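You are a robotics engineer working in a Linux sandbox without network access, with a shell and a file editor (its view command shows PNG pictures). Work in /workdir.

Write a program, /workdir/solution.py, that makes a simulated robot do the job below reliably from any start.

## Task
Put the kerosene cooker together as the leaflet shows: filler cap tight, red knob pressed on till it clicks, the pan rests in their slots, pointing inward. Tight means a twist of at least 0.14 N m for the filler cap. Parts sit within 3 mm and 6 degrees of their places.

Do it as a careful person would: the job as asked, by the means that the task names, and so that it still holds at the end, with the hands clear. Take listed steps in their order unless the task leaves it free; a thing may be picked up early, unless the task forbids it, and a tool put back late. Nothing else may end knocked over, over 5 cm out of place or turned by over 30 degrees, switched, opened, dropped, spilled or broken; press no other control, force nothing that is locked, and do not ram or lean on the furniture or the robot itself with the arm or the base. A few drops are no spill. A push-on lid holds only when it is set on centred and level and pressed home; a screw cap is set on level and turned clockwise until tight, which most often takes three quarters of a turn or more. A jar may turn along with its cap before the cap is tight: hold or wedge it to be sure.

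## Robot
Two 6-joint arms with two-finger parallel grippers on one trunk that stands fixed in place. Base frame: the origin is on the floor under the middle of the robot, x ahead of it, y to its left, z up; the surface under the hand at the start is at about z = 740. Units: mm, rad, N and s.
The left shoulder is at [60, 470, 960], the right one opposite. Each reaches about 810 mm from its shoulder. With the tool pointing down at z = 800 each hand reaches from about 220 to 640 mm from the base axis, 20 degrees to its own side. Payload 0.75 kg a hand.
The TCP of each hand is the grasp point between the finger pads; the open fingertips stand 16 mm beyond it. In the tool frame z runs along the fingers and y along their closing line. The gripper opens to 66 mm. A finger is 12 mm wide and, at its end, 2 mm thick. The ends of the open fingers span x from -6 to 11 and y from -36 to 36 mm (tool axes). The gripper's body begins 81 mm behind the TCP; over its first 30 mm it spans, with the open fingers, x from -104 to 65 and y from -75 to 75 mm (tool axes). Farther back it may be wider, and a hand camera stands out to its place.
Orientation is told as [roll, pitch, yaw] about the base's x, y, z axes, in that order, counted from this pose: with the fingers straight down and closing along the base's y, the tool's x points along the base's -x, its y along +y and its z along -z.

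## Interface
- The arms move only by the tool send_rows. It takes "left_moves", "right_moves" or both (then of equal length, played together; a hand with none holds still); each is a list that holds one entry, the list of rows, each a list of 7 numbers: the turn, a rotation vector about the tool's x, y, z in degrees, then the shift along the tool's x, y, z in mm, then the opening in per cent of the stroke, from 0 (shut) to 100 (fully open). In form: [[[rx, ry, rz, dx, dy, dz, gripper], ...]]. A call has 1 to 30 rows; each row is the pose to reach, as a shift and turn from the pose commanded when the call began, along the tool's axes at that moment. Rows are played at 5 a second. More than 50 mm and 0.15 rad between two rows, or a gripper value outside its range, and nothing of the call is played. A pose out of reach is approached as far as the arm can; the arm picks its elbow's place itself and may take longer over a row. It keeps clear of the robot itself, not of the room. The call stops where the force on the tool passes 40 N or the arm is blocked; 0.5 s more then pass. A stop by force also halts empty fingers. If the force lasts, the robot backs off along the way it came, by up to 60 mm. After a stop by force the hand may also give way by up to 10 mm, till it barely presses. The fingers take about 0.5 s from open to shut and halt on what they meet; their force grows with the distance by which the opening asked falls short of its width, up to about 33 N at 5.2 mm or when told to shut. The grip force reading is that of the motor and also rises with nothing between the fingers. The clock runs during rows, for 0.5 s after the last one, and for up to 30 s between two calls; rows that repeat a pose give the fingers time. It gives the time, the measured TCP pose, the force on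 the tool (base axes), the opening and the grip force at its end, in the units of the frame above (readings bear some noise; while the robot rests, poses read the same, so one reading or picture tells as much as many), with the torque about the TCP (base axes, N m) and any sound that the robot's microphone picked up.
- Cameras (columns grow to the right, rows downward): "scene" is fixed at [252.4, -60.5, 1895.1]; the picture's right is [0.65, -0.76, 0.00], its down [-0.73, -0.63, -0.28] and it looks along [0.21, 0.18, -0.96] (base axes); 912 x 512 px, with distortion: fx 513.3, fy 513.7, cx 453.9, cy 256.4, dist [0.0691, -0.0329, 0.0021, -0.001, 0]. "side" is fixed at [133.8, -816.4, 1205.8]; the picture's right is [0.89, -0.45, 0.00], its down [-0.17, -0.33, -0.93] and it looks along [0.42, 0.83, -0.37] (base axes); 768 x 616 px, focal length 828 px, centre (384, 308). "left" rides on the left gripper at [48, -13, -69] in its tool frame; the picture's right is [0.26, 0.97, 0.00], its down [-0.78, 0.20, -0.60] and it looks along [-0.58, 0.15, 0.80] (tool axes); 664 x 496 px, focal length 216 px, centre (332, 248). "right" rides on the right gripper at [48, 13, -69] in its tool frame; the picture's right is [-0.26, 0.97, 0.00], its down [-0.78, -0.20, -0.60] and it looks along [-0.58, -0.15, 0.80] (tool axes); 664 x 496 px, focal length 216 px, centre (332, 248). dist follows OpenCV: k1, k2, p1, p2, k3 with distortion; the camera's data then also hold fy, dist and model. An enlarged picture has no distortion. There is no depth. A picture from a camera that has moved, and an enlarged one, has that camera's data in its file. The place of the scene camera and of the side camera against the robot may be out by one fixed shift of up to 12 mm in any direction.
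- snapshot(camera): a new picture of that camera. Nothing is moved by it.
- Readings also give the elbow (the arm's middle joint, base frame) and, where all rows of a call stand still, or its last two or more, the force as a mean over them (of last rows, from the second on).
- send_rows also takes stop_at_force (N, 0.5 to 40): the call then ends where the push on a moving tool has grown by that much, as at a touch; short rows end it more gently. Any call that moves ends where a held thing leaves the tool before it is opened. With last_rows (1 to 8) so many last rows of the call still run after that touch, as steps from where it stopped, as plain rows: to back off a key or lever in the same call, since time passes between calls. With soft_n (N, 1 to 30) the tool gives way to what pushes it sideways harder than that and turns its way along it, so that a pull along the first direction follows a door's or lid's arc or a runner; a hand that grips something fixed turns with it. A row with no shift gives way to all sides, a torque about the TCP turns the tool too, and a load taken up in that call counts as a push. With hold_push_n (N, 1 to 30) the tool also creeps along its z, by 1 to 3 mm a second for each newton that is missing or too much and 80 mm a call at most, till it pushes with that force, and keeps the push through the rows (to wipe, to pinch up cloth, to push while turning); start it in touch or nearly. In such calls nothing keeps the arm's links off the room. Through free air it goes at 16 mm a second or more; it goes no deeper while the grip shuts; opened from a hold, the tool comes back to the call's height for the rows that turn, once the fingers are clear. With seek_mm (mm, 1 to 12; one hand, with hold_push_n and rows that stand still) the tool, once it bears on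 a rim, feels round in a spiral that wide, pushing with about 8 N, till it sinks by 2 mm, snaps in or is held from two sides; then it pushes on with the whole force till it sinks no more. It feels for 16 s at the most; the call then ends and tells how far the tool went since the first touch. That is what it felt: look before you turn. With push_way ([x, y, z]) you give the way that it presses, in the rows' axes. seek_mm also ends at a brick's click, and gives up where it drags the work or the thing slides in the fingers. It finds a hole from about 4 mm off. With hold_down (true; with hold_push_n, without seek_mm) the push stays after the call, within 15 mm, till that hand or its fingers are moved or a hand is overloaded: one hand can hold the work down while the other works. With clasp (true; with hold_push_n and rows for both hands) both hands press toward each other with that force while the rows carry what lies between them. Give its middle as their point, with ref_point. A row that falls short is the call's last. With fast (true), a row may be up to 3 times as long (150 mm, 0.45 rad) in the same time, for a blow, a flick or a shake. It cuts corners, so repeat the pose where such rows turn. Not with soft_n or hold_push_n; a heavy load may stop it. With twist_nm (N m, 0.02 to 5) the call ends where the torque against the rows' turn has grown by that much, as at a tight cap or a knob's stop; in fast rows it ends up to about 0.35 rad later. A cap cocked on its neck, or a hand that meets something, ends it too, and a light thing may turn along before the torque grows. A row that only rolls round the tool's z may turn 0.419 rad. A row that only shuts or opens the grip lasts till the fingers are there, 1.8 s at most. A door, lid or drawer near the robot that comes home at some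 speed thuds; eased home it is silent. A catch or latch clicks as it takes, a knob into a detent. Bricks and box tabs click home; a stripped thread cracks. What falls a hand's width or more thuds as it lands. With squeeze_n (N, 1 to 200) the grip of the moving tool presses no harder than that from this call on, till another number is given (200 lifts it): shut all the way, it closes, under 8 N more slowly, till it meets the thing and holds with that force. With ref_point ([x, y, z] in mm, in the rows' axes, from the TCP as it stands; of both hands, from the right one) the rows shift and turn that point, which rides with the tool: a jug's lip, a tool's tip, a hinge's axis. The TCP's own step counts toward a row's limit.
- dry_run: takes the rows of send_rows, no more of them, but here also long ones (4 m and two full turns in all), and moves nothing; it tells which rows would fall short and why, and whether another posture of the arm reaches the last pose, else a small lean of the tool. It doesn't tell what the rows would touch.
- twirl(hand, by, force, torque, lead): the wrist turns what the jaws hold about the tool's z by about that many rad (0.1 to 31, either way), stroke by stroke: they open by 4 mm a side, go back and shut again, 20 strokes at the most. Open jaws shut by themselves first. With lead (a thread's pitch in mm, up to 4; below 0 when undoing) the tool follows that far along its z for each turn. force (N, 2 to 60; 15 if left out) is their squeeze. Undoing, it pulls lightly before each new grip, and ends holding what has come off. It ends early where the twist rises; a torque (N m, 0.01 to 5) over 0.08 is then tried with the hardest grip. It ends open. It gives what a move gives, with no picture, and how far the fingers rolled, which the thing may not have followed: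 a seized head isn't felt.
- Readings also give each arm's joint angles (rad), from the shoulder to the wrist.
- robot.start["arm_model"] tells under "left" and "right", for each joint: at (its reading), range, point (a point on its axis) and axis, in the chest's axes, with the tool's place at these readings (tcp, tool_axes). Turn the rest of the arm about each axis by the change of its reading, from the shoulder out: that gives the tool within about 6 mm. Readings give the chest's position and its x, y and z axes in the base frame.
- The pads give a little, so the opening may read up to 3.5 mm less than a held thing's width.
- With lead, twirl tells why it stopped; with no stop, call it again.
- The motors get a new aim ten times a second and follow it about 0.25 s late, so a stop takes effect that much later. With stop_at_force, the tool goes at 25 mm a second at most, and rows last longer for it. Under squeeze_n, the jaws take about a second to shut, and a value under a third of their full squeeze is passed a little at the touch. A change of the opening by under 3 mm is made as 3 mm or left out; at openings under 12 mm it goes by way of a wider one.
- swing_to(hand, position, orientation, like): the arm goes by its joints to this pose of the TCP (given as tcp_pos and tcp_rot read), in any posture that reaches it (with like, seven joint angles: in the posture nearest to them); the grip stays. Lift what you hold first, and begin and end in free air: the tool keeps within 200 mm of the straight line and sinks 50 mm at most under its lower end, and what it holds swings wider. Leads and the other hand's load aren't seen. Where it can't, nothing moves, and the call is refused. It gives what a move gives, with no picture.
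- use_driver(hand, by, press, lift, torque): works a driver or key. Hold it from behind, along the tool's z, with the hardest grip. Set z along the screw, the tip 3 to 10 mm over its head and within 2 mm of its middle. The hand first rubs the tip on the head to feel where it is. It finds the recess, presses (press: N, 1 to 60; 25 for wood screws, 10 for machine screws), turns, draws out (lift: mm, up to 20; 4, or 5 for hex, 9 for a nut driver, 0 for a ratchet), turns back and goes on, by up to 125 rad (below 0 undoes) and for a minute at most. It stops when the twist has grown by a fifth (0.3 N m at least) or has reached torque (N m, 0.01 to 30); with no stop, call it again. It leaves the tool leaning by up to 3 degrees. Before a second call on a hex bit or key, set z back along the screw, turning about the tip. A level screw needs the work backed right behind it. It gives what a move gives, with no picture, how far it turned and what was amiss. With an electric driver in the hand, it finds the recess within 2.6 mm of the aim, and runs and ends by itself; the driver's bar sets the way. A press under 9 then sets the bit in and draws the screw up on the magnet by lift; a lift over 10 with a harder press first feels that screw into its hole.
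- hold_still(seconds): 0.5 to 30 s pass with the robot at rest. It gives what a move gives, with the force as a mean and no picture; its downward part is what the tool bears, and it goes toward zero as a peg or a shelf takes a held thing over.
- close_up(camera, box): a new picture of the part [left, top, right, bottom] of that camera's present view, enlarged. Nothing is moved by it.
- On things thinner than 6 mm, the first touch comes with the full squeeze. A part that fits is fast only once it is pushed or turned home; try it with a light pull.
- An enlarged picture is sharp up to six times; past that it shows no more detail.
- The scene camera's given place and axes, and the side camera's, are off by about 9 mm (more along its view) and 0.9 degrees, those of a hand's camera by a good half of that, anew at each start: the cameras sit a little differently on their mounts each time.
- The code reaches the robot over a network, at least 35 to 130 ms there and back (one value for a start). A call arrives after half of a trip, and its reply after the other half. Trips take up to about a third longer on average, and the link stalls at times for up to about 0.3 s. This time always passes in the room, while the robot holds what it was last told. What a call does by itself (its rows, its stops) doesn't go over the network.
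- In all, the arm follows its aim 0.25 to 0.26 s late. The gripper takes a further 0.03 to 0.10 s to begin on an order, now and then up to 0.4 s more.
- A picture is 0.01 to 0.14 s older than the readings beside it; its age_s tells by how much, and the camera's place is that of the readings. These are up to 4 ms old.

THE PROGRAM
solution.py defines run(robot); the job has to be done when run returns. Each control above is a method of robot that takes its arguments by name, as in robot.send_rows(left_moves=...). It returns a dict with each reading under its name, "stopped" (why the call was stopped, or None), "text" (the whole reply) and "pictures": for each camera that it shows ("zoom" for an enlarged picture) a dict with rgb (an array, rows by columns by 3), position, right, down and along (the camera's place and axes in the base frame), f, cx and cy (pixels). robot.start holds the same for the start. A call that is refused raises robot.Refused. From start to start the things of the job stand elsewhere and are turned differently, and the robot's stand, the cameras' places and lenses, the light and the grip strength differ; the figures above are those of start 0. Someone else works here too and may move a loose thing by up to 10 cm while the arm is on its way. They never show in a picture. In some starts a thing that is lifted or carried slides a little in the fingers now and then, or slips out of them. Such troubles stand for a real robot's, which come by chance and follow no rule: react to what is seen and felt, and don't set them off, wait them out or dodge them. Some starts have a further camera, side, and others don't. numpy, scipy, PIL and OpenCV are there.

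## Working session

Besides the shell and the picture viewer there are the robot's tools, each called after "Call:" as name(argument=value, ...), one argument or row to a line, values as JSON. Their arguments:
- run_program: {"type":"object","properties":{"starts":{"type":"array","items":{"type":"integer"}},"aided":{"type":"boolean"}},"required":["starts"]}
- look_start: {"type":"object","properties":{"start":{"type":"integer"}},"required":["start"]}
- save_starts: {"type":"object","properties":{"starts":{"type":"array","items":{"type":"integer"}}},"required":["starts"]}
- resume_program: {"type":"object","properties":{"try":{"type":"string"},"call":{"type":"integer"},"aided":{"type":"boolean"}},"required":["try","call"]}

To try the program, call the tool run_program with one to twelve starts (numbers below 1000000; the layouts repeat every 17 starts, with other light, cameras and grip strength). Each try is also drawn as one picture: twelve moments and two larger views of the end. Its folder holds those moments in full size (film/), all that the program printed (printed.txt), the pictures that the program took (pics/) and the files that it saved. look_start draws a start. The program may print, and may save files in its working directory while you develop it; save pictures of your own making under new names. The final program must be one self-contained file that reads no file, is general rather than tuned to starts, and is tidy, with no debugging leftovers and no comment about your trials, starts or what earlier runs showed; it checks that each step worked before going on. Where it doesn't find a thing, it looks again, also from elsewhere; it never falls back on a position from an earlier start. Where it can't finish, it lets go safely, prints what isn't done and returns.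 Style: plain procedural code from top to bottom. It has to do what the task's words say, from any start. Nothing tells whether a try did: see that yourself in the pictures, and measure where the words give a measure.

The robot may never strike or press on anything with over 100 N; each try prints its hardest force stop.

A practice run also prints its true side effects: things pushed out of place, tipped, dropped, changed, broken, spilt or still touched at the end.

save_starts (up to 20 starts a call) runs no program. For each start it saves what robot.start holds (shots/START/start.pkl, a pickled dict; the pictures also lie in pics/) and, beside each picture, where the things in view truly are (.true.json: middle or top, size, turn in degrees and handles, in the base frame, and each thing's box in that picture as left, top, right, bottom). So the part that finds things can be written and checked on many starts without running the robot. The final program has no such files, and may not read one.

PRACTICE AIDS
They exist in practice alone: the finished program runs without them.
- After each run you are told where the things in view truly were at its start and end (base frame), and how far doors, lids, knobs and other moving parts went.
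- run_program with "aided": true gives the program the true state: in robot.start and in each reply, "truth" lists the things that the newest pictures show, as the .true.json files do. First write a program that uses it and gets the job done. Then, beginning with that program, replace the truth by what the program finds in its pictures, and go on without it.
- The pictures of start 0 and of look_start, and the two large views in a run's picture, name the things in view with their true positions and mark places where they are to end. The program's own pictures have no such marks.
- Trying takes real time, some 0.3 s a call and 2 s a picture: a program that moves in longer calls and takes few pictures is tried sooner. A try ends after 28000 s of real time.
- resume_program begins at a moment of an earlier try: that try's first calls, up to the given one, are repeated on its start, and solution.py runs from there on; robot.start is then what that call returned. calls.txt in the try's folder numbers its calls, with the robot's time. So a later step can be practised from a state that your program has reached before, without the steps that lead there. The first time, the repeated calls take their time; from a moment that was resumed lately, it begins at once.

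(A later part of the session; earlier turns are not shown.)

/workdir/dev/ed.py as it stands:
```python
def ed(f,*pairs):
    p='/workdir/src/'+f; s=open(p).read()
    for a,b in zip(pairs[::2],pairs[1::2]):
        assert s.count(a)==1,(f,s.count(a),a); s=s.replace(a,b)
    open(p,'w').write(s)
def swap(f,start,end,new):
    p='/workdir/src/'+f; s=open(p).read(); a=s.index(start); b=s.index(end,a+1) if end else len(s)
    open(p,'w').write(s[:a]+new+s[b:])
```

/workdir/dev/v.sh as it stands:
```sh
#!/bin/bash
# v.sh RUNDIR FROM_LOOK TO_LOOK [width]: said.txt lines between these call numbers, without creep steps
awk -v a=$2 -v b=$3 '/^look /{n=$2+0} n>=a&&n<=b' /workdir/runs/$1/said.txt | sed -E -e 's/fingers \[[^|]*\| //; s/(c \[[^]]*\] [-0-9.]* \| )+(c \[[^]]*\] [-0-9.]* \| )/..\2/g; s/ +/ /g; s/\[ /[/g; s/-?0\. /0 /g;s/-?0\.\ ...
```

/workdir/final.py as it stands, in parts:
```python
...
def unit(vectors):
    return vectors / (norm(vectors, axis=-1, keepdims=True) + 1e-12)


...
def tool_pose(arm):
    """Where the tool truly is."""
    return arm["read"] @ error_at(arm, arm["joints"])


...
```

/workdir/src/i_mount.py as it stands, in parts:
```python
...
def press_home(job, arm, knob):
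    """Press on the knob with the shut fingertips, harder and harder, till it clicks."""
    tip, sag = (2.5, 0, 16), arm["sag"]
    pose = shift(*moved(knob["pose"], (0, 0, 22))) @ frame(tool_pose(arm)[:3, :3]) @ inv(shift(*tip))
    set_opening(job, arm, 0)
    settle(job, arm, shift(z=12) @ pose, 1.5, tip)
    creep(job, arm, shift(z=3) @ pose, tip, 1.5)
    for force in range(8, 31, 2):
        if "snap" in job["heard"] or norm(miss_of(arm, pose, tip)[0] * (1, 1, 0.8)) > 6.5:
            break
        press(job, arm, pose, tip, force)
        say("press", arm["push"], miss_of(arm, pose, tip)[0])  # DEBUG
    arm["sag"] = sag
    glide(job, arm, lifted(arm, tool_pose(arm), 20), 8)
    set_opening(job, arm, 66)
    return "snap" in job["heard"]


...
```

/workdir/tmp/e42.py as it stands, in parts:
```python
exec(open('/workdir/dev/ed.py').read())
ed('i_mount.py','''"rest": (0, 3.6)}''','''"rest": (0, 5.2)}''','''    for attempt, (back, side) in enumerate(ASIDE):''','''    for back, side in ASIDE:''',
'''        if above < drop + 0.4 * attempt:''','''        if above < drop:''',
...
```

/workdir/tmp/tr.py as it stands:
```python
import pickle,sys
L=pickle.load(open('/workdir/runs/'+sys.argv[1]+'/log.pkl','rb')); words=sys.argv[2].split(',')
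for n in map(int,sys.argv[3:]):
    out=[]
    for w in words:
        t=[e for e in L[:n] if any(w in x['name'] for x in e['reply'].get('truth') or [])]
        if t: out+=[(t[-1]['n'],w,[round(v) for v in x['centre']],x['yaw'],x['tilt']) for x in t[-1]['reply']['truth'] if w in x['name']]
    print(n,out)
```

```bash
cd /workdir; dev/v.sh 047_start146 645 715 240; dev/v.sh 047_start151 529 600 240; dev/v.sh 047_start152 271 406 240
```

```text
look 645 | tank 8 0.50 1230 [0.1 0 -0.1 -0.3 0.5 0.9] | ring 2 0.68 2101 [0.1 -0.4 0.1 0.1 -0.3 -1.9] | measure 0.83 339 [-0.1 0.7 -0.2 0.2 0.4 0.8] | 
SEATED rest 2 1 [-0.1 0.7 -0.2 0.2 0.4 0.8] | 
CHECKPOINT 645 | 
==== mount rest 3 left 4.6 tilt 40 | 
look 648 | tank 10 0.00 0 [0 0 0 0 0 0] | rest 3 1 0.69 286 [0.3 0 -0.4 -0.5 -0.1 0.7] | 
look 651 | tank 10 0.00 0 [0 0 0 0 0 0] | rest 3 1 0.62 342 [-0.2 0 0.3 0.2 -0.2 -0.1] | miss [-0.1 1.5 0.5] 0.5 | 
look 653 | tank 10 0.00 0 [0 0 0 0 0 0] | rest 3 1 0.57 387 [-0.1 -0.1 0 0.4 -0.3 -0.7] | miss [-0.6 0.7 0.7] 0.2 | width 9.0 | 
look 656 | grip 0.91 0.92 [-0.5 -1.2 -0.7 -0.2 0.3 -0.1] | tank 10 0.00 0 [0 0 0 0 0 0] | 
look 658 | grip 0.92 0.94 [0 -0.2 -0.1 0 0 0 ] | tank 10 0.25 214 [0.1 -0.1 -0.1 -0.2 -0.1 -0.2] | slid -1.3 | 
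look 660 | grip 0.91 0.93 [0 -0.2 0 0 0 0 ] | tank 10 0.37 614 [0 0.1 0.1 0.3 0.3 0.4] | slid -1.3 | 
look 662 | grip 0.92 0.89 [0.1 -0.2 0 0 0 0.1] | tank 7 0.00 0 [0 0 0 0 0 0] | ring 3 0.00 0 [0 0 0 0 0 0] | ring 3 0.00 0 [0 0 0 0 0 0] | ring 3 0.00 0 [0 0 0 0 0 0] | 
TROUBLE 662 the ring is not where it was | 
CHECKPOINT 662 | 
==== move rest 3 rest left [520 150] 4.3 lean 0 tilt 42 | 
look 665 | grip 0.75 0.80 [0.1 0 0.1 0 0 0 ] | tank 10 0.39 1717 [-0.2 -0.1 0.1 2.3 2.3 0 ] | 
look 667 | grip 0.81 0.89 [0.5 -1.4 0.6 -1.2 0.1 0.9] | tank 10 0.44 1181 [-0.2 0 0 0.3 -0.4 -1.1] | miss [1.4 2.2 0.8] 1.6 | ..c [0.4 -0.5 0.9] 3.4 | 
look 689 | tank 10 0.46 1122 [0.1 0 0 -0.6 -0.2 0.5] | rest 3 1 0.44 354 [-0.2 0 0.2 0.6 -1.2 0.9] | 
tank 0.54 | 
look 703 | rest 3 1 0.73 27 [0.1 0 0 0.1 -0.5 0.3] | tank 7 0.43 1063 [-0.1 0 -0.4 -0.3 1.5 0.8] | measure 0.63 3004 [-0.9 0 0.1 1.8 -0.2 0.5] | 
SEATED ring 1.5 [-0.9 0 0.1 1.8 -0.2 0.5] | 
look 706 | tank 8 0.51 1135 [-0.1 0 -0.1 -0.4 0.4 0.3] | ring 2 0.62 2872 [0.1 0 0 0.3 -0.5 -0.1] | measure 0.82 174 [-0.2 0.9 -0.6 0.9 -0.3 0.6] | 
SEATED rest 1 1.5 [-0.2 0.9 -0.6 0.9 -0.3 0.6] | 
look 709 | tank 8 0.53 1165 [-0.1 0 -0.1 -0.3 -0.1 0 ] | ring 2 0.65 2208 [0 -0.2 -0.6 -0.5 -0.3 0.2] | measure 0.85 220 [1.3 0.2 -0.1 -0.1 -0.2 0.3] | 
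SEATED rest 2 1.5 [1.3 0.2 -0.1 -0.1 -0.2 0.3] | 
CHECKPOINT 709 | 
look 712 | tank 10 0.42 746 [0 0 0 0.6 0.2 -0.1] | 
look 715 | tank 10 0.58 1257 [0 -0.5 -0.6 0.9 1.6 -0.7] | 
INSPECT rest 3 rest 0.67 [0 0 28. 3. 0.5 -0.1] lean 0 [('rest', 11, 77), ('rest', 10, 73), ('rest', 0, 71), ('rest', 1, 58)] | 
==== mount rest 3 left 3.1 tilt 16 | 
look 529 | rest 1 3 0.64 377 [-0.1 0 0 -0.2 -1.3 -0.2] | tank 7 0.42 1665 [-0.1 0 0.4 -0.5 1. 0.5] | measure 0.66 2807 [0.3 -0.5 0.5 -1.2 0 2. ] | 
SEATED ring 1 [0.3 -0.5 0.5 -1.2 0 2. ] | 
CHECKPOINT 529 | 
look 532 | tank 10 0.46 1621 [0.1 0 0.2 0.5 -2.4 -0.4] | 
look 535 | tank 10 0.41 1752 [-0.2 -0.1 0 -1.7 -0.6 -2. ] | 
INSPECT rest 1 rest 0.68 [0 0 -0.9 -0.3 1.6 -1. ] lean 0 [('rest', 0, 111), ('rest', 11, 105), ('rest', 1, 104), ('rest', 10, 96)] | 
==== mount rest 1 left 4.5 tilt 32 | 
look 539 | tank 10 0.37 1321 [1. -0.1 -0.1 -2.2 -0.1 3.9] | rest 1 1 0.66 406 [0.1 0 0.1 1. -0.6 -0.6] | 
look 541 | tank 10 0.41 1295 [0.1 0 0 -1.1 0.9 -0.2] | rest 1 1 0.73 390 [-0.1 0 -0.2 0.5 -0.8 -0.1] | miss [0.6 -1.2 0.1] 0.4 | 
look 543 | tank 10 0.39 1101 [0.2 0 -0.1 -0.2 -0.3 0.2] | rest 1 1 0.60 376 [0.1 0.1 0 -0.7 0.7 0.3] | miss [-0.4 -1.4 -0.2] 0.4 | width 9.1 | 
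look 546 | grip 0.71 0.72 [0 0.5 0.1 0.4 0.3 -0.1] | tank 10 0.21 373 [0 0 0 0.3 -0.1 0.1] | STOP 547 stopped in row 4 (left hand): the held thing left the tool; the commanded pose is now the measured one | 
TROUBLE 547 the left arm stopped: stopped in row 4 (left hand): the held thing left the tool; the commanded pose is now the measured one | 
CHECKPOINT 547 | 
tank 0.56 | rest 0.26 [696. -2.] | spare right-side rest 0.19 [688. 244.] | spare rest 0.19 [675. 362.] | spare upended rest 0.19 [671. 99.] | spare rest 0.17 [351. 210] | spare right-side rest 0.17 [680 98.] | spare right-side rest 0.16 [6
look 562 | rest 1 3 0.07 83 [0 0 0.1 -0.2 -0.1 -0.1] | tank 7 0.41 1237 [0 0 0 -2. 0.3 -2.3] | measure 0.67 3718 [0.4 -0.4 -0.4 3.2 -0.1 -1.4] | 
SEATED ring 1.5 [0.4 -0.4 -0.4 3.2 -0.1 -1.4] | 
CHECKPOINT 562 | 
look 567 | tank 10 0.52 759 [-0.2 0 0.6 0.8 0.3 -0.1] | 
look 570 | tank 10 0.38 709 [0.1 0.2 -0.4 1.4 2.1 1.3] | 
INSPECT rest 1 rest 0.58 [0 0 -20 0.5 15.8 0.1] lean 0 [('rest', 8, 23), ('upended rest', 16, 4), ('upended rest', 14, 3), ('rest', 2, 2)] | 
CHECKPOINT 570 | 
CHECKPOINT 570 | 
TROUBLE 570 the rest 1 cannot be reached | 
CHECKPOINT 570 | 
tank 0.56 | 
look 583 | tank 10 0.46 584 [0.1 -0.2 0 -1.1 0.5 -1.9] | left-side rest 0.48 [357. 209.] | spare left-side rest 0.15 [684. 238.] | 
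look 596 | rest 1 3 0.64 248 [0.1 0 0 0.3 -0.3 0.6] | tank 7 0.46 1235 [0 0.2 -0.4 -0.9 0 -1.7] | measure 0.68 3894 [0.5 -0.4 0.6 -0.3 0.3 -1.8] | 
SEATED ring 1.5 [0.5 -0.4 0.6 -0.3 0.3 -1.8] | 
CHECKPOINT 596 | 
look 599 | tank 10 0.52 1851 [0 0 0.2 -1.5 -1.1 0.8] | 
look 271 | knob 9 0.64 1101 [0.1 0.1 0 0.1 0.2 1.4] | tank 1 0.63 3899 [-0.1 -0.1 0.6 -0.9 -1.4 -1.1] | measure 0.63 332 [-0.3 0.5 0 0.5 0.8 -0.6] | 
SEATED cap 1 [-0.3 0.5 0 0.5 0.8 -0.6] | 
CHECKPOINT 271 | 
drag total -0.5 0 | 
==== mount knob right 2.3 tilt 8 | 
look 275 | tank 10 0.69 728 [-0.2 0.3 0 -0.4 0.4 -2.2] | knob 1 0.72 128 [0 0 0 0.3 0.5 0.4] | 
look 277 | tank 10 0.75 366 [0.2 -0.1 0 -0.1 0 0.1] | knob 1 0.76 146 [0 -0.1 0 0.4 0.1 0.5] | miss [-1.3 -1. -1.8] 0.5 | 
look 280 | tank 10 0.97 193 [-0.1 0 0.1 -0.1 0.4 -0.1] | knob 1 0.70 184 [0 -0.1 0 -0.2 -0.3 0.4] | miss [-0.7 -0.9 -0.4] 0.1 | width 20.4 | 
look 283 | grip 0.74 0.76 [-0.1 -0.6 0 0.1 0.1 -0.2] | tank 10 0.61 467 [0.1 -0.1 0.2 0.5 0.5 0.1] | 
look 285 | grip 0.81 0.81 [0 0 0 0.1 0 0 ] | tank 10 0.61 1076 [0.1 0.3 0.2 -0.1 0.5 -1. ] | slid 0.1 | 
look 287 | grip 0.85 0.84 [0 -0.1 0 0 0 0 ] | tank 10 0.61 1663 [-0.1 -0.2 -0.1 -1.1 0.4 1.3] | slid 0.0 | 
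look 290 | grip 0.64 0.68 [0 0.1 0 0 0 0 ] | free 0.88 0.95 [0.2 -0.3 0 0.6 0.1 -0.9] | narrow sleeve 8 0.79 1692 [-0.1 -0.1 -0.1 -0.6 -0.5 -0.1] | tank 2 0.74 1332 [0 0.1 -0.1 -0.1 1. -0.1] | 
look 293 | grip 0.63 0.72 [0 -1.6 0 -1. -0.1 0.9] | narrow sleeve 8 0.71 1557 [0 -0.1 0.1 -0.3 0.4 0.5] | tank 2 0.66 1318 [0 0 -0.1 0 -0.6 -0.6] | miss [1.4 -0.4 1.2] 1.6 | ..c [0.2 0.2 -0.7] 4.2 | 
look 305 | grip 0.71 0.75 [0 -0.1 0 -0.1 0 0 ] | narrow sleeve 8 0.71 1416 [0.1 0 0 0.1 0.2 0.7] | tank 2 0.60 1210 [0 0 0.1 0.2 0.1 -0.8] | 
above 0.5 [] | ..c [-0.1 0 0.9] 2.9 | press 8.0 [1.6 -0.6 -0.5] | press 10.1 [1.5 -0.6 -0.4] | press 13.7 [1.3 -0.8 -0.3] | press 16.8 [1.3 -0.8 -0.2] | press 12.2 [1.4 -0.8 -0.2] | press 18.5 [1.4 -0.7 0.1] | press 19.1 [1.3 -0.7 0.3] | pr
look 334 | narrow sleeve 8 0.69 862 [0.1 0 -0.1 -0.4 0 0.1] | tank 2 0.68 2758 [-0.1 0.1 0.2 0.2 0.1 -0.2] | measure 0.93 142 [0.4 0.5 0 -0.7 -0.1 0.1] | 
SEATED knob 1 [0.4 0.5 0 -0.7 -0.1 0.1] | 
CHECKPOINT 334 | 
drag total -0.5 0 | 
==== mount knob right 3.6 tilt 8 | 
look 337 | tank 10 0.72 3606 [-0.1 0 0 0.2 0 0.3] | knob 1 0.93 124 [0 0 0 -0.5 -0.4 -0.2] | 
look 339 | tank 10 0.70 3401 [0 0 0 -0.5 0.2 -0.1] | knob 1 0.81 148 [0 0 0 0.2 -0.1 0 ] | miss [0.3 -0.5 -2.4] 0.2 | 
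look 341 | tank 10 0.66 2957 [0 -0.1 -0.1 0.1 -0.2 -0.2] | knob 1 0.68 180 [0 0 0 0.2 0.3 -0.3] | miss [0.2 -1. -0.2] 0.2 | width 20.7 | 
look 344 | grip 0.51 0.56 [0 -0.1 0 0.1 -0.2 0.2] | free 0.95 0.87 [0 1.3 0 0.6 0 -0.1] | tank 10 0.74 2854 [-0.1 0.1 0.1 0 -0.2 0.2] | 
look 346 | grip 0.57 0.51 [0 0.1 0 -0.1 -0.1 -0.1] | free 0.94 0.97 [0 0.1 0 0 0 0 ] | tank 10 0.73 2948 [-0.1 0 0.1 -0.3 -0.1 0.3] | slid -0.7 | 
look 348 | grip 0.59 0.57 [0 0.1 0 0 0 0 ] | free 0.92 0.94 [0 0.1 0 0 0 0 ] | tank 10 0.74 3013 [0.1 0 0 0 0.2 -0.2] | slid -0.7 | 
look 350 | grip 0.63 0.58 [0 0.1 0 -0.1 0 -0.1] | free 0.89 0.91 [0 0.1 0 0 0 -0.1] | narrow sleeve 8 0.66 1649 [0 0 0 0.1 0.3 -0.3] | tank 2 0.62 1482 [0.1 -0.1 -0.2 0.1 -0.2 0.4] | 
look 352 | grip 0.60 0.65 [0 -2.2 0 -0.5 -0.2 0.4] | narrow sleeve 8 0.64 1045 [0 0.2 0 -0.1 0.5 -0.5] | tank 2 0.65 1349 [0 -0.1 0.1 -0.5 -0.4 0 ] | miss [0.5 -0.3 -1. ] 2.6 | 
look 356 | grip 0.59 0.62 [0 0 0 0 0 0] | free 0.71 0.82 [0 -2.2 0 -0.3 0 0.3] | narrow sleeve 8 0.63 1062 [0 0 0 0.2 0 0.1] | tank 2 0.67 1295 [0 -0.1 0 0.1 -0.3 0 ] | miss [1.6 -0.1 0.8] 2.5 | 
look 359 | grip 0.65 0.64 [0 -0.1 0 0 0 0 ] | free 0.85 0.87 [0 -0.1 0 0 0 0 ] | narrow sleeve 8 0.63 1102 [0 0.1 -0.1 0 0.6 -0.2] | tank 2 0.65 1378 [-0.1 -0.1 0.1 0.3 -0.4 0 ] | miss [0.6 0.6 1.2] 0.2 | ..c [-0.9 -0.5 -0.6] 8.2 | 
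look 379 | grip 0.57 0.57 [0 0 0 0 -0.1 -0.1] | free 0.76 0.90 [-0.1 -2.9 0 0 0 -0.3] | narrow sleeve 8 0.67 757 [-0.1 0.1 0.1 0.4 -0.8 -0.3] | tank 2 0.64 1139 [0.1 0 -0.3 0.1 0.9 0.1] | 
above 0.6 [] | ..c [0.4 0.4 -0.2] 0.4 | press 9.9 [1.1 0.5 -0.4] | press 10.1 [1. 0.5 -0.4] | press 13.2 [1.2 0.6 0.1] | press 14.6 [1.1 0.7 0.5] | press 17.5 [1. 0.7 0.6] | press 16.4 [1.2 0.8 0.7] | press 21.6 [1.1 0.9 0.9] | press 21.2 [
look 406 | narrow sleeve 8 0.67 1342 [0.1 -0.2 0.1 0 0.4 -0.1] | tank 2 0.61 2588 [0 0.1 0 -0.2 -0.6 0.2] | measure 0.89 144 [0.6 0.6 0 -0.4 0.4 -0.4] | 
SEATED knob 1 [0.6 0.6 0 -0.4 0.4 -0.4] | 
CHECKPOINT 406 | 
drag total -0.6 0 | 
==== mount narrow sleeve right 1.9 tilt 16 | 
```

```bash
cd /workdir; grep -h "press" runs/047_start152/said.txt | sed 's/.*c \[[^]]*\] [-0-9.]* | press/press/' ; python3 tmp/tr.py 047_start152 knob 305 315 320 325 330 334 379 390 395 400 406;  for f in runs/04[3-7]_start*/said.txt; do grep -h "press" $f | python3 -c "
import sys,re
for l in sys.stdin:
    p=re.findall(r'press ([-0-9.]+)',l); print('$(basename $(dirname $f))',len(p),max(map(float,p)) if p else 0,'snap' in l)"; done | sort -k3,3n | tail -22
```

```text
press 8.0 [ 1.6 -0.6 -0.5] | press 10.1 [ 1.5 -0.6 -0.4] | press 13.7 [ 1.3 -0.8 -0.3] | press 16.8 [ 1.3 -0.8 -0.2] | press 12.2 [ 1.4 -0.8 -0.2] | press 18.5 [ 1.4 -0.7  0.1] | press 19.1 [ 1.3 -0.7  0.3] | press 23.4 [ 1.2 -0.1  0.5] | press 25.0 [ 1.  -0.2  0.4] | press 26.0 [ 1.  -0.2  0.4] | press 27.6 [ 1.  -0.2  0.5] | press 29.8 [ 0.9 -0.2  0.5] | 
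press 9.9 [ 1.1  0.5 -0.4] | press 10.1 [ 1.   0.5 -0.4] | press 13.2 [1.2 0.6 0.1] | press 14.6 [1.1 0.7 0.5] | press 17.5 [1.  0.7 0.6] | press 16.4 [1.2 0.8 0.7] | press 21.6 [1.1 0.9 0.9] | press 21.2 [1.3 1.  1. ] | press 25.2 [1.1 1.1 1.2] | press 26.6 [1.  1.  1.2] | press 27.2 [1.  1.  1.3] | SOUND 403 heard snap | press 31.6 [0.9 0.9 1.5] | 
305 [(305, 'knob', [541, -156, 817], 59.0, 3)]
315 [(315, 'knob', [541, -156, 814], 58.0, 0)]
320 [(320, 'knob', [540, -156, 814], 58.0, 6)]
325 [(325, 'knob', [540, -156, 814], 58.0, 6)]
330 [(330, 'knob', [540, -157, 814], 58.0, 5)]
334 [(334, 'knob', [541, -156, 814], 61.0, 0)]
379 [(379, 'knob', [542, -156, 819], 94.0, 6)]
390 [(390, 'knob', [541, -156, 814], 93.0, 0)]
395 [(395, 'knob', [541, -157, 814], 93.0, 4)]
400 [(400, 'knob', [541, -156, 814], 93.0, 5)]
406 [(406, 'knob', [541, -156, 813], 93.0, 0)]
046_start133 4 16.0 True
046_start132 4 16.1 True
047_start145 5 16.1 True
046_start136 5 16.4 True
047_start146 5 16.4 True
047_start147 6 16.4 True
047_start153 5 16.4 True
043_start123 6 16.7 True
046_start135 6 17.0 True
046_start138 5 17.3 True
045_start207 5 17.5 True
045_start203 4 17.6 True
043_start130 5 17.8 True
047_start154 5 17.8 True
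043_start124 5 18.0 True
046_start141 5 18.3 True
047_start143 6 18.4 True
046_start137 6 19.8 True
043_start121 8 22.6 True
045_start207 12 29.1 False
047_start152 12 29.8 False
047_start152 12 31.6 True
```

```bash
cd /workdir; cat > tmp/knobs.py <<'E'
exec(open('/workdir/dev/lab.py').read())
import re
rows=[]
for f in sorted(glob.glob('/workdir/runs/04[0-9]_start*/said.txt')):
    d=os.path.dirname(f); txt=open(f).read().split('\n')
    try: L=pickle.load(open(d+'/log.pkl','rb')); looks=pickle.load(open(d+'/looks.pkl','rb'))
    except Exception: continue
    for i,l in enumerate(txt):
        if 'press' not in l: continue
        p=re.findall(r'press ([-0-9.]+) \[([^]]*)\]',l)
        if not p or not txt[i+1].startswith('look'): continue
        n0=int(txt[i-1].split()[1]); n1=int(txt[i+1].split()[1])
        T=looks[n0]['tool']; kt=[x['tilt'] for e in L[n1-len(p)-4:n1-3] for x in e['reply'].get('truth') or [] if 'knob' in x['name']]
        m=np.array([list(map(float,q[1].split())) for q in p]); mt=m@T[:3,:3]
        xh=unit(T[:2,0]); 
        rows.append((round(np.degrees(np.arcsin(-T[2,0]))),d.split('/')[-1],len(p),max(float(q[0]) for q in p),'snap' in l,max(kt,default=-1),'missx %.1f y %.1f z %.1f'%(m[-1,:2]@xh,mt[-1,1],m[-1,2])))
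for r in sorted(rows): print(*r)
E
python3 tmp/knobs.py
```

```text
-23 043_start125 4 14.2 True 3 missx 1.4 y 1.2 z -1.7
-17 042_start108 4 15.9 True 5 missx 0.5 y -0.5 z -0.1
-17 043_start108 4 13.4 True 5 missx 0.8 y -0.5 z -0.5
-17 046_start131 5 15.1 True 3 missx -0.3 y 0.2 z 0.5
-15 041_start101 11 31.0 True 6 missx 1.0 y 0.3 z 0.3
-12 046_start135 6 17.0 True 6 missx 1.8 y -0.2 z 0.7
-11 047_start152 12 29.8 False 6 missx 0.9 y -0.0 z 0.5
-11 047_start152 12 31.6 True 6 missx 1.1 y -0.6 z 1.5
-10 041_start102 9 30.0 True 6 missx 0.4 y -0.4 z 0.4
-9 040_start91 6 18.3 True 6 missx 2.1 y -0.5 z -0.0
-9 042_start119 6 18.1 True 6 missx 0.7 y -0.5 z 0.4
-9 046_start136 5 16.4 True 3 missx 0.8 y 0.8 z -1.6
-8 040_start89 9 23.9 True 6 missx 1.5 y 1.5 z 0.6
-8 042_start118 4 13.5 True 5 missx 0.7 y -1.9 z 1.6
-7 041_start98 4 16.8 True 6 missx 1.3 y 0.8 z 0.9
-5 040_start90 7 20.1 True 6 missx 0.7 y -0.8 z 0.4
-4 040_start86 5 16.6 True 2 missx 1.0 y 0.5 z -0.7
-3 040_start85 5 17.3 True 3 missx 2.1 y 0.1 z 0.1
-3 040_start94 4 15.4 True 3 missx 1.0 y 0.4 z -1.3
-3 040_start95 4 17.1 True 4 missx 0.4 y -0.4 z -0.5
-3 045_start203 4 17.6 True 3 missx 0.8 y -0.6 z 1.9
-3 046_start137 6 19.8 True 3 missx 1.3 y 0.5 z -0.2
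-1 040_start93 5 16.9 True 2 missx -0.9 y 0.1 z 0.6
-1 042_start109 5 15.1 True 1 missx 0.1 y -0.5 z -0.7
-1 042_start113 3 12.5 True 1 missx 0.2 y 0.3 z -1.5
-1 043_start126 5 14.9 True 1 missx -0.4 y 0.5 z 0.6
-1 047_start145 5 16.1 True 1 missx 0.4 y 0.7 z -0.9
-1 047_start146 5 16.4 True 4 missx -0.2 y -1.5 z 1.9
-1 047_start154 5 17.8 True 1 missx -0.7 y 0.8 z -0.2
0 040_start92 6 16.3 True 1 missx -0.1 y 0.6 z -1.1
0 041_start103 5 16.2 True 0 missx -0.8 y 0.5 z -0.2
0 041_start106 5 13.9 True 2 missx -0.9 y 0.2 z -0.7
0 042_start111 5 17.8 True 0 missx 0.2 y 0.5 z 0.7
0 043_start120 5 14.3 True 1 missx -1.1 y 0.1 z 0.4
0 043_start128 5 14.6 True 0 missx -1.0 y -0.5 z -0.5
0 043_start129 4 13.2 True 3 missx -0.3 y 1.2 z 2.1
0 045_start212 6 15.3 True 0 missx -0.5 y 0.4 z 0.3
0 046_start142 4 14.1 True 2 missx 0.4 y 1.0 z -0.3
0 047_start143 6 18.4 True 1 missx -1.4 y -0.7 z 1.1
0 047_start147 6 16.4 True 1 missx 0.5 y -0.4 z -0.7
0 047_start149 4 14.8 True 1 missx -1.0 y -0.5 z 0.7
1 041_start107 4 14.0 True 1 missx -0.7 y -0.7 z 0.1
1 041_start96 5 15.5 True 1 missx -1.0 y 0.0 z 1.2
1 042_start110 5 15.9 True 1 missx -0.3 y 0.8 z 0.2
1 043_start123 6 16.7 True 2 missx -0.2 y -0.8 z -0.8
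1 043_start124 5 18.0 True 3 missx -0.9 y 1.7 z -0.1
1 043_start130 5 17.8 True 1 missx -0.4 y 1.0 z 0.5
1 045_start207 5 17.5 True 2 missx -0.0 y -0.7 z 0.7
1 045_start208 4 13.8 True 1 missx -0.7 y -0.5 z -0.3
1 046_start132 4 16.1 True 0 missx -0.8 y -1.1 z 1.0
1 046_start140 5 14.9 True 3 missx -1.0 y -0.4 z -0.3
1 046_start141 5 18.3 True 1 missx -0.2 y -1.5 z 0.1
1 047_start144 5 15.2 True 1 missx -1.4 y -0.8 z -0.1
2 042_start112 5 14.3 True 2 missx -0.5 y -0.2 z 0.0
2 042_start114 5 16.3 True 2 missx -1.6 y -1.6 z 1.4
3 043_start127 4 15.3 True 2 missx -1.1 y -0.0 z -0.5
4 042_start115 4 12.6 True 3 missx -2.7 y -0.8 z 1.2
5 047_start153 5 16.4 True 5 missx -1.8 y -0.6 z -1.0
12 046_start134 5 15.8 True 6 missx -1.3 y -0.6 z -0.1
13 042_start114 12 29.3 False 6 missx -0.5 y -0.3 z 1.3
13 047_start151 5 15.1 True 5 missx -0.9 y -0.1 z -0.0
14 040_start83 4 11.4 True 3 missx -1.5 y 0.5 z -0.8
14 042_start117 4 14.4 True 5 missx -1.3 y 0.9 z -1.6
15 040_start87 10 24.6 True 6 missx -0.4 y 0.4 z -0.9
15 041_start97 5 16.0 True 5 missx -1.0 y -0.3 z -0.8
15 043_start121 8 22.6 True 6 missx -1.1 y -0.0 z -0.1
15 047_start148 4 15.0 True 6 missx -0.5 y -0.6 z -0.3
16 041_start100 4 14.5 True 3 missx -0.4 y 1.2 z -2.2
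16 041_start104 5 16.4 True 4 missx -0.9 y 1.5 z -1.3
16 046_start138 5 17.3 True 5 missx -1.4 y -0.6 z -0.2
33 041_start105 5 13.3 True 2 missx -0.1 y 0.5 z -3.3
34 040_start88 5 17.5 True 4 missx -0.7 y 0.4 z -2.0
34 043_start122 4 12.3 True 4 missx -0.4 y 1.2 z -3.3
34 045_start207 12 29.1 False 6 missx -0.6 y 0.1 z -2.7
34 046_start139 5 14.6 True 1 missx -0.1 y 1.1 z -4.2
39 042_start116 5 15.8 True 6 missx 0.6 y 0.0 z -4.9
40 047_start150 4 13.0 True 2 missx -0.4 y 1.1 z -3.8
41 041_start99 6 17.1 True 1 missx -0.2 y 1.1 z -4.7
43 046_start133 4 16.0 True 1 missx 0.6 y -0.2 z -3.7
```

```bash
cd /workdir; python3 - <<'E'
exec(open('/workdir/dev/ed.py').read())
ed('i_mount.py','''    """Press on the knob with the shut fingertips, harder and harder, till it clicks."""
    tip, sag = (2.5, 0, 16), arm["sag"]
''','''    """Press on the knob's middle with the shut fingertips (their lower edge, if they slant), harder and harder, till it clicks."""
    tip, sag = (2.5 - 5.5 * np.clip(tool_pose(arm)[2, 0] / 0.06, -1, 1), 0, 16), arm["sag"]
''')
E
dev/b.sh 7
```

```text
(no output)
```

Call:
run_program(
  starts=[144,152,155,156,157,158,159,160,161,162,163,164],
  aided=true,
)

```text
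start 144: the program ran to its end; ended at 1158 s after 932 calls; force stops 0; side effects: none; picture: runs/048_start144/film.png
truly, at the start (base frame, mm): kerosene cooker tank middle [465.0, -121.0, 829.0], turned -179.0 degrees; narrow flame sleeve middle [431.0, -350.0, 777.0], turned 142.0 degrees; flame spreader middle [562.0, -330.0, 752.0], turned 164.0 degrees; wide flame sleeve middle [681.0, -224.0, 775.0], turned 161.0 degrees; heat drum middle [557.0, -511.0, 780.0], turned -104.0 degrees; cooker top ring middle [577.0, 213.0, 749.0], turned 125.0 degrees; pan rest middle [349.0, 72.0, 757.0], turned 116.0 degrees; pan rest middle [335.0, 214.0, 757.0], turned 127.0 degrees; pan rest middle [318.0, 325.0, 757.0], turned -18.0 degrees; filler cap middle [413.0, -490.0, 749.0], turned -109.0 degrees; wick lever knob middle [363.0, -431.0, 751.0], turned 69.0 degrees
truly, at the end (base frame, mm): kerosene cooker tank middle [335.0, 45.0, 828.0], turned 108.0 degrees; narrow flame sleeve middle [339.0, 31.0, 856.0], turned 72.0 degrees; flame spreader middle [339.0, 30.0, 899.0], turned 18.0 degrees; wide flame sleeve middle [339.0, 30.0, 854.0], turned 106.0 degrees; heat drum middle [339.0, 30.0, 859.0], turned -160.0 degrees; cooker top ring middle [339.0, 30.0, 914.0], turned 108.0 degrees; pan rest middle [396.0, 48.0, 926.0], turned 19.0 degrees; pan rest middle [327.0, -27.0, 926.0], turned -102.0 degrees; pan rest middle [295.0, 69.0, 926.0], turned 137.0 degrees; filler cap middle [423.0, 59.0, 821.0], turned -165.0 degrees; wick lever knob middle [297.0, 160.0, 813.0], turned -3.0 degrees
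Setback with the rest 3: the left hand does not come to its place.

start 152: the program ran to its end; ended at 1117 s after 928 calls; force stops 0; side effects: none; picture: runs/048_start152/film.png
truly, at the start (base frame, mm): kerosene cooker tank middle [579.0, -34.0, 829.0], turned 7.0 degrees; narrow flame sleeve middle [622.0, -263.0, 777.0], turned -111.0 degrees; flame spreader middle [504.0, -255.0, 752.0], turned -142.0 degrees; wide flame sleeve middle [403.0, -254.0, 775.0], turned -74.0 degrees; heat drum middle [585.0, -467.0, 780.0], turned 106.0 degrees; cooker top ring middle [541.0, 220.0, 749.0], turned -89.0 degrees; pan rest middle [372.0, 81.0, 757.0], turned 40.0 degrees; pan rest middle [539.0, 386.0, 757.0], turned 178.0 degrees; pan rest middle [394.0, 175.0, 757.0], turned 9.0 degrees; filler cap middle [383.0, -76.0, 749.0], turned 54.0 degrees; wick lever knob middle [379.0, -403.0, 751.0], turned -107.0 degrees
truly, at the end (base frame, mm): kerosene cooker tank middle [370.0, 35.0, 828.0], turned -129.0 degrees; narrow flame sleeve middle [379.0, 45.0, 856.0], turned 165.0 degrees; flame spreader middle [378.0, 46.0, 899.0], turned -167.0 degrees; wide flame sleeve middle [379.0, 45.0, 854.0], turned 126.0 degrees; heat drum middle [379.0, 45.0, 859.0], turned -7.0 degrees; cooker top ring middle [379.0, 46.0, 914.0], turned -128.0 degrees; pan rest middle [433.0, 68.0, 926.0], turned 22.0 degrees; pan rest middle [371.0, -13.0, 926.0], turned -98.0 degrees; pan rest middle [332.0, 83.0, 926.0], turned 142.0 degrees; filler cap middle [311.0, 102.0, 821.0], turned 61.0 degrees; wick lever knob middle [294.0, -59.0, 813.0], turned -61.0 degrees
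Setback with the knob: the knob is not where it was.

start 155: the program ran to its end; ended at 918 s after 833 calls; force stops 0; side effects: none; picture: runs/048_start155/film.png
truly, at the start (base frame, mm): kerosene cooker tank middle [589.0, -80.0, 829.0], turned -99.0 degrees; narrow flame sleeve middle [358.0, -175.0, 777.0], turned -80.0 degrees; flame spreader middle [534.0, -314.0, 752.0], turned -152.0 degrees; wide flame sleeve middle [589.0, -397.0, 775.0], turned -160.0 degrees; heat drum middle [658.0, -515.0, 780.0], turned -156.0 degrees; cooker top ring middle [588.0, 298.0, 749.0], turned 88.0 degrees; pan rest middle [456.0, 108.0, 757.0], turned 138.0 degrees; pan rest middle [376.0, 206.0, 757.0], turned 101.0 degrees; pan rest middle [435.0, 282.0, 757.0], turned 99.0 degrees; filler cap middle [360.0, -277.0, 749.0], turned 148.0 degrees; wick lever knob middle [645.0, -298.0, 751.0], turned 44.0 degrees
truly, at the end (base frame, mm): kerosene cooker tank middle [366.0, 100.0, 828.0], turned -137.0 degrees; narrow flame sleeve middle [377.0, 109.0, 856.0], turned -127.0 degrees; flame spreader middle [376.0, 109.0, 899.0], turned 160.0 degrees; wide flame sleeve middle [376.0, 110.0, 854.0], turned -167.0 degrees; heat drum middle [376.0, 109.0, 859.0], turned -131.0 degrees; cooker top ring middle [377.0, 109.0, 914.0], turned 104.0 degrees; pan rest middle [361.0, 52.0, 926.0], turned -106.0 degrees; pan rest middle [336.0, 150.0, 926.0], turned 134.0 degrees; pan rest middle [435.0, 123.0, 926.0], turned 14.0 degrees; filler cap middle [317.0, 175.0, 821.0], turned 117.0 degrees; wick lever knob middle [278.0, 18.0, 813.0], turned 41.0 degrees
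Setback with the wide sleeve: the wide sleeve is not where it was.

start 156: the program ran to its end; ended at 880 s after 755 calls; force stops 0; side effects: none; picture: runs/048_start156/film.png
truly, at the start (base frame, mm): kerosene cooker tank middle [485.0, -58.0, 829.0], turned -79.0 degrees; narrow flame sleeve middle [354.0, -252.0, 777.0], turned -172.0 degrees; flame spreader middle [371.0, -374.0, 752.0], turned 170.0 degrees; wide flame sleeve middle [475.0, -436.0, 775.0], turned 162.0 degrees; heat drum middle [495.0, -310.0, 780.0], turned 77.0 degrees; cooker top ring middle [595.0, 270.0, 749.0], turned -91.0 degrees; pan rest middle [298.0, 170.0, 757.0], turned -120.0 degrees; pan rest middle [397.0, 246.0, 757.0], turned -91.0 degrees; pan rest middle [469.0, 213.0, 757.0], turned -91.0 degrees; filler cap middle [666.0, -364.0, 749.0], turned -85.0 degrees; wick lever knob middle [657.0, -172.0, 751.0], turned 86.0 degrees
truly, at the end (base frame, mm): kerosene cooker tank middle [344.0, 54.0, 828.0], turned -115.0 degrees; narrow flame sleeve middle [350.0, 67.0, 856.0], turned -138.0 degrees; flame spreader middle [351.0, 66.0, 899.0], turned -170.0 degrees; wide flame sleeve middle [350.0, 66.0, 854.0], turned 120.0 degrees; heat drum middle [350.0, 66.0, 859.0], turned 37.0 degrees; cooker top ring middle [350.0, 66.0, 914.0], turned -114.0 degrees; pan rest middle [296.0, 90.0, 926.0], turned 155.0 degrees; pan rest middle [356.0, 7.0, 926.0], turned -84.0 degrees; pan rest middle [398.0, 100.0, 926.0], turned 35.0 degrees; filler cap middle [270.0, 104.0, 821.0], turned -35.0 degrees; wick lever knob middle [294.0, -55.0, 813.0], turned 91.0 degrees

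start 157: the program ran to its end; ended at 870 s after 698 calls; force stops 0; side effects: none; picture: runs/048_start157/film.png
truly, at the start (base frame, mm): kerosene cooker tank middle [472.0, 67.0, 829.0], turned -90.0 degrees; narrow flame sleeve middle [349.0, -278.0, 777.0], turned -19.0 degrees; flame spreader middle [454.0, -404.0, 752.0], turned 65.0 degrees; wide flame sleeve middle [391.0, -152.0, 775.0], turned 63.0 degrees; heat drum middle [591.0, -249.0, 780.0], turned -157.0 degrees; cooker top ring middle [557.0, 395.0, 749.0], turned 32.0 degrees; pan rest middle [381.0, 247.0, 757.0], turned 56.0 degrees; pan rest middle [301.0, 215.0, 757.0], turned -117.0 degrees; pan rest middle [376.0, 443.0, 757.0], turned 61.0 degrees; filler cap middle [627.0, -384.0, 749.0], turned 103.0 degrees; wick lever knob middle [295.0, -126.0, 751.0], turned 177.0 degrees
truly, at the end (base frame, mm): kerosene cooker tank middle [349.0, 26.0, 828.0], turned -96.0 degrees; narrow flame sleeve middle [350.0, 40.0, 856.0], turned -26.0 degrees; flame spreader middle [349.0, 40.0, 899.0], turned 134.0 degrees; wide flame sleeve middle [350.0, 40.0, 854.0], turned 56.0 degrees; heat drum middle [350.0, 40.0, 859.0], turned 166.0 degrees; cooker top ring middle [349.0, 41.0, 914.0], turned 24.0 degrees; pan rest middle [291.0, 47.0, 926.0], turned 174.0 degrees; pan rest middle [372.0, -12.0, 926.0], turned -66.0 degrees; pan rest middle [384.0, 88.0, 926.0], turned 54.0 degrees; filler cap middle [262.0, 50.0, 821.0], turned 114.0 degrees; wick lever knob middle [336.0, -93.0, 813.0], turned -144.0 degrees

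start 158: the program ran to its end; ended at 816 s after 734 calls; force stops 0; side effects: none; picture: runs/048_start158/film.png
truly, at the start (base frame, mm): kerosene cooker tank middle [546.0, 23.0, 829.0], turned -85.0 degrees; narrow flame sleeve middle [389.0, -278.0, 777.0], turned -77.0 degrees; flame spreader middle [581.0, -359.0, 752.0], turned -12.0 degrees; wide flame sleeve middle [326.0, 4.0, 775.0], turned 166.0 degrees; heat drum middle [628.0, -191.0, 780.0], turned 3.0 degrees; cooker top ring middle [508.0, 410.0, 749.0], turned -113.0 degrees; pan rest middle [588.0, 229.0, 757.0], turned 153.0 degrees; pan rest middle [318.0, 175.0, 757.0], turned 118.0 degrees; pan rest middle [344.0, 380.0, 757.0], turned -52.0 degrees; filler cap middle [370.0, -195.0, 749.0], turned -148.0 degrees; wick lever knob middle [564.0, -298.0, 751.0], turned 23.0 degrees
truly, at the end (base frame, mm): kerosene cooker tank middle [371.0, 41.0, 828.0], turned -88.0 degrees; narrow flame sleeve middle [371.0, 55.0, 856.0], turned -60.0 degrees; flame spreader middle [371.0, 54.0, 899.0], turned 4.0 degrees; wide flame sleeve middle [371.0, 55.0, 854.0], turned -162.0 degrees; heat drum middle [371.0, 54.0, 859.0], turned 5.0 degrees; cooker top ring middle [371.0, 54.0, 914.0], turned -87.0 degrees; pan rest middle [403.0, 5.0, 926.0], turned -57.0 degrees; pan rest middle [313.0, 51.0, 926.0], turned -177.0 degrees; pan rest middle [398.0, 106.0, 926.0], turned 63.0 degrees; filler cap middle [283.0, 52.0, 821.0], turned -131.0 degrees; wick lever knob middle [376.0, -80.0, 813.0], turned 26.0 degrees

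start 159: the program ran to its end; ended at 845 s after 729 calls; force stops 0; side effects: none; picture: runs/048_start159/film.png
truly, at the start (base frame, mm): kerosene cooker tank middle [421.0, -82.0, 829.0], turned 88.0 degrees; narrow flame sleeve middle [709.0, -133.0, 777.0], turned 76.0 degrees; flame spreader middle [624.0, -251.0, 752.0], turned 89.0 degrees; wide flame sleeve middle [566.0, -498.0, 775.0], turned 82.0 degrees; heat drum middle [505.0, -327.0, 780.0], turned 5.0 degrees; cooker top ring middle [534.0, 265.0, 749.0], turned -39.0 degrees; pan rest middle [315.0, 196.0, 757.0], turned 71.0 degrees; pan rest middle [382.0, 93.0, 757.0], turned 147.0 degrees; pan rest middle [354.0, 416.0, 757.0], turned 13.0 degrees; filler cap middle [339.0, -321.0, 749.0], turned -173.0 degrees; wick lever knob middle [613.0, -330.0, 751.0], turned 39.0 degrees
truly, at the end (base frame, mm): kerosene cooker tank middle [381.0, 67.0, 828.0], turned -13.0 degrees; narrow flame sleeve middle [367.0, 69.0, 856.0], turned 110.0 degrees; flame spreader middle [367.0, 69.0, 899.0], turned -162.0 degrees; wide flame sleeve middle [367.0, 69.0, 854.0], turned 71.0 degrees; heat drum middle [367.0, 69.0, 859.0], turned -37.0 degrees; cooker top ring middle [367.0, 69.0, 914.0], turned -13.0 degrees; pan rest middle [354.0, 11.0, 926.0], turned -103.0 degrees; pan rest middle [324.0, 109.0, 926.0], turned 138.0 degrees; pan rest middle [424.0, 86.0, 926.0], turned 17.0 degrees; filler cap middle [348.0, -16.0, 821.0], turned -107.0 degrees; wick lever knob middle [499.0, 40.0, 813.0], turned 58.0 degrees

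start 160: the program ran to its end; ended at 837 s after 694 calls; force stops 0; side effects: none; picture: runs/048_start160/film.png
truly, at the start (base frame, mm): kerosene cooker tank middle [486.0, -67.0, 829.0], turned -89.0 degrees; narrow flame sleeve middle [759.0, -264.0, 777.0], turned -142.0 degrees; flame spreader middle [648.0, -388.0, 752.0], turned 80.0 degrees; wide flame sleeve middle [420.0, -257.0, 775.0], turned -107.0 degrees; heat drum middle [497.0, -454.0, 780.0], turned -26.0 degrees; cooker top ring middle [569.0, 235.0, 749.0], turned -22.0 degrees; pan rest middle [419.0, 157.0, 757.0], turned -94.0 degrees; pan rest middle [339.0, 132.0, 757.0], turned -46.0 degrees; pan rest middle [362.0, 371.0, 757.0], turned 140.0 degrees; filler cap middle [515.0, -241.0, 749.0], turned -10.0 degrees; wick lever knob middle [295.0, -202.0, 751.0], turned -179.0 degrees
truly, at the end (base frame, mm): kerosene cooker tank middle [392.0, 57.0, 828.0], turned -76.0 degrees; narrow flame sleeve middle [390.0, 71.0, 856.0], turned -145.0 degrees; flame spreader middle [390.0, 72.0, 899.0], turned 153.0 degrees; wide flame sleeve middle [390.0, 70.0, 854.0], turned -124.0 degrees; heat drum middle [390.0, 70.0, 859.0], turned -175.0 degrees; cooker top ring middle [389.0, 70.0, 914.0], turned -76.0 degrees; pan rest middle [405.0, 126.0, 926.0], turned 74.0 degrees; pan rest middle [333.0, 56.0, 926.0], turned -165.0 degrees; pan rest middle [430.0, 29.0, 926.0], turned -45.0 degrees; filler cap middle [304.0, 49.0, 821.0], turned 3.0 degrees; wick lever knob middle [422.0, -60.0, 813.0], turned -121.0 degrees

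start 161: the program ran to its end; ended at 886 s after 751 calls; force stops 0; side effects: none; picture: runs/048_start161/film.png
truly, at the start (base frame, mm): kerosene cooker tank middle [465.0, -121.0, 829.0], turned -179.0 degrees; narrow flame sleeve middle [431.0, -350.0, 777.0], turned 142.0 degrees; flame spreader middle [562.0, -330.0, 752.0], turned 164.0 degrees; wide flame sleeve middle [681.0, -224.0, 775.0], turned 161.0 degrees; heat drum middle [557.0, -511.0, 780.0], turned -104.0 degrees; cooker top ring middle [577.0, 213.0, 749.0], turned 125.0 degrees; pan rest middle [349.0, 72.0, 757.0], turned 116.0 degrees; pan rest middle [335.0, 214.0, 757.0], turned 127.0 degrees; pan rest middle [318.0, 325.0, 757.0], turned -18.0 degrees; filler cap middle [413.0, -490.0, 749.0], turned -109.0 degrees; wick lever knob middle [363.0, -431.0, 751.0], turned 69.0 degrees
truly, at the end (base frame, mm): kerosene cooker tank middle [359.0, 42.0, 828.0], turned 133.0 degrees; narrow flame sleeve middle [369.0, 31.0, 856.0], turned 60.0 degrees; flame spreader middle [369.0, 31.0, 899.0], turned 116.0 degrees; wide flame sleeve middle [369.0, 31.0, 854.0], turned 79.0 degrees; heat drum middle [369.0, 31.0, 859.0], turned -126.0 degrees; cooker top ring middle [369.0, 31.0, 914.0], turned 13.0 degrees; pan rest middle [383.0, -27.0, 926.0], turned -76.0 degrees; pan rest middle [411.0, 71.0, 926.0], turned 44.0 degrees; pan rest middle [313.0, 48.0, 926.0], turned 164.0 degrees; filler cap middle [434.0, 91.0, 821.0], turned -142.0 degrees; wick lever knob middle [277.0, 130.0, 813.0], turned 21.0 degrees

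start 162: the program ran to its end; ended at 935 s after 763 calls; force stops 0; side effects: none; picture: runs/048_start162/film.png
truly, at the start (base frame, mm): kerosene cooker tank middle [498.0, 18.0, 829.0], turned 180.0 degrees; narrow flame sleeve middle [451.0, -384.0, 777.0], turned 65.0 degrees; flame spreader middle [283.0, -325.0, 752.0], turned 25.0 degrees; wide flame sleeve middle [552.0, -369.0, 775.0], turned -12.0 degrees; heat drum middle [441.0, -233.0, 780.0], turned -52.0 degrees; cooker top ring middle [487.0, 333.0, 749.0], turned -120.0 degrees; pan rest middle [281.0, 302.0, 757.0], turned -23.0 degrees; pan rest middle [318.0, -92.0, 757.0], turned -82.0 degrees; pan rest middle [283.0, 183.0, 757.0], turned 155.0 degrees; filler cap middle [341.0, -232.0, 749.0], turned -176.0 degrees; wick lever knob middle [374.0, -365.0, 751.0], turned -138.0 degrees
truly, at the end (base frame, mm): kerosene cooker tank middle [398.0, 96.0, 828.0], turned -156.0 degrees; narrow flame sleeve middle [411.0, 101.0, 856.0], turned 75.0 degrees; flame spreader middle [411.0, 101.0, 899.0], turned -115.0 degrees; wide flame sleeve middle [411.0, 101.0, 854.0], turned -2.0 degrees; heat drum middle [411.0, 101.0, 859.0], turned -148.0 degrees; cooker top ring middle [411.0, 100.0, 914.0], turned -156.0 degrees; pan rest middle [388.0, 153.0, 926.0], turned 114.0 degrees; pan rest middle [376.0, 52.0, 926.0], turned -127.0 degrees; pan rest middle [469.0, 94.0, 926.0], turned -6.0 degrees; filler cap middle [376.0, 182.0, 821.0], turned -135.0 degrees; wick lever knob middle [288.0, 47.0, 813.0], turned -129.0 degrees

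start 163: the program ran to its end; ended at 958 s after 808 calls; force stops 0; side effects: none; picture: runs/048_start163/film.png
truly, at the start (base frame, mm): kerosene cooker tank middle [549.0, -51.0, 829.0], turned 6.0 degrees; narrow flame sleeve middle [363.0, -176.0, 777.0], turned -68.0 degrees; flame spreader middle [320.0, -256.0, 752.0], turned 38.0 degrees; wide flame sleeve middle [671.0, -297.0, 775.0], turned 20.0 degrees; heat drum middle [548.0, -284.0, 780.0], turned 59.0 degrees; cooker top ring middle [586.0, 287.0, 749.0], turned -86.0 degrees; pan rest middle [386.0, 299.0, 757.0], turned -55.0 degrees; pan rest middle [306.0, 179.0, 757.0], turned -129.0 degrees; pan rest middle [364.0, 369.0, 757.0], turned 155.0 degrees; filler cap middle [448.0, -298.0, 749.0], turned 8.0 degrees; wick lever knob middle [346.0, -394.0, 751.0], turned 7.0 degrees
truly, at the end (base frame, mm): kerosene cooker tank middle [385.0, 98.0, 828.0], turned -23.0 degrees; narrow flame sleeve middle [372.0, 103.0, 856.0], turned -105.0 degrees; flame spreader middle [372.0, 102.0, 899.0], turned 31.0 degrees; wide flame sleeve middle [372.0, 103.0, 854.0], turned 44.0 degrees; heat drum middle [372.0, 103.0, 859.0], turned 23.0 degrees; cooker top ring middle [372.0, 102.0, 914.0], turned -141.0 degrees; pan rest middle [334.0, 149.0, 926.0], turned 129.0 degrees; pan rest middle [352.0, 47.0, 926.0], turned -111.0 degrees; pan rest middle [431.0, 112.0, 926.0], turned 10.0 degrees; filler cap middle [337.0, 23.0, 821.0], turned 135.0 degrees; wick lever knob middle [496.0, 50.0, 813.0], turned 149.0 degrees

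start 164: the program ran to its end; ended at 886 s after 706 calls; force stops 0; side effects: none; picture: runs/048_start164/film.png
truly, at the start (base frame, mm): kerosene cooker tank middle [437.0, -16.0, 829.0], turned -90.0 degrees; narrow flame sleeve middle [555.0, -491.0, 777.0], turned -27.0 degrees; flame spreader middle [361.0, -246.0, 752.0], turned 126.0 degrees; wide flame sleeve middle [452.0, -308.0, 775.0], turned -176.0 degrees; heat drum middle [669.0, -270.0, 780.0], turned 174.0 degrees; cooker top ring middle [565.0, 311.0, 749.0], turned 70.0 degrees; pan rest middle [404.0, 273.0, 757.0], turned -57.0 degrees; pan rest middle [617.0, -16.0, 757.0], turned 50.0 degrees; pan rest middle [319.0, 250.0, 757.0], turned 15.0 degrees; filler cap middle [579.0, -338.0, 749.0], turned -170.0 degrees; wick lever knob middle [522.0, -274.0, 751.0], turned -99.0 degrees
truly, at the end (base frame, mm): kerosene cooker tank middle [388.0, 67.0, 828.0], turned -82.0 degrees; narrow flame sleeve middle [387.0, 81.0, 856.0], turned -50.0 degrees; flame spreader middle [388.0, 81.0, 899.0], turned -151.0 degrees; wide flame sleeve middle [387.0, 81.0, 854.0], turned 162.0 degrees; heat drum middle [387.0, 81.0, 859.0], turned -149.0 degrees; cooker top ring middle [386.0, 81.0, 914.0], turned 38.0 degrees; pan rest middle [422.0, 34.0, 926.0], turned -52.0 degrees; pan rest middle [327.0, 72.0, 926.0], turned -173.0 degrees; pan rest middle [408.0, 134.0, 926.0], turned 68.0 degrees; filler cap middle [299.0, 69.0, 821.0], turned -88.0 degrees; wick lever knob middle [405.0, -52.0, 813.0], turned -29.0 degrees
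```

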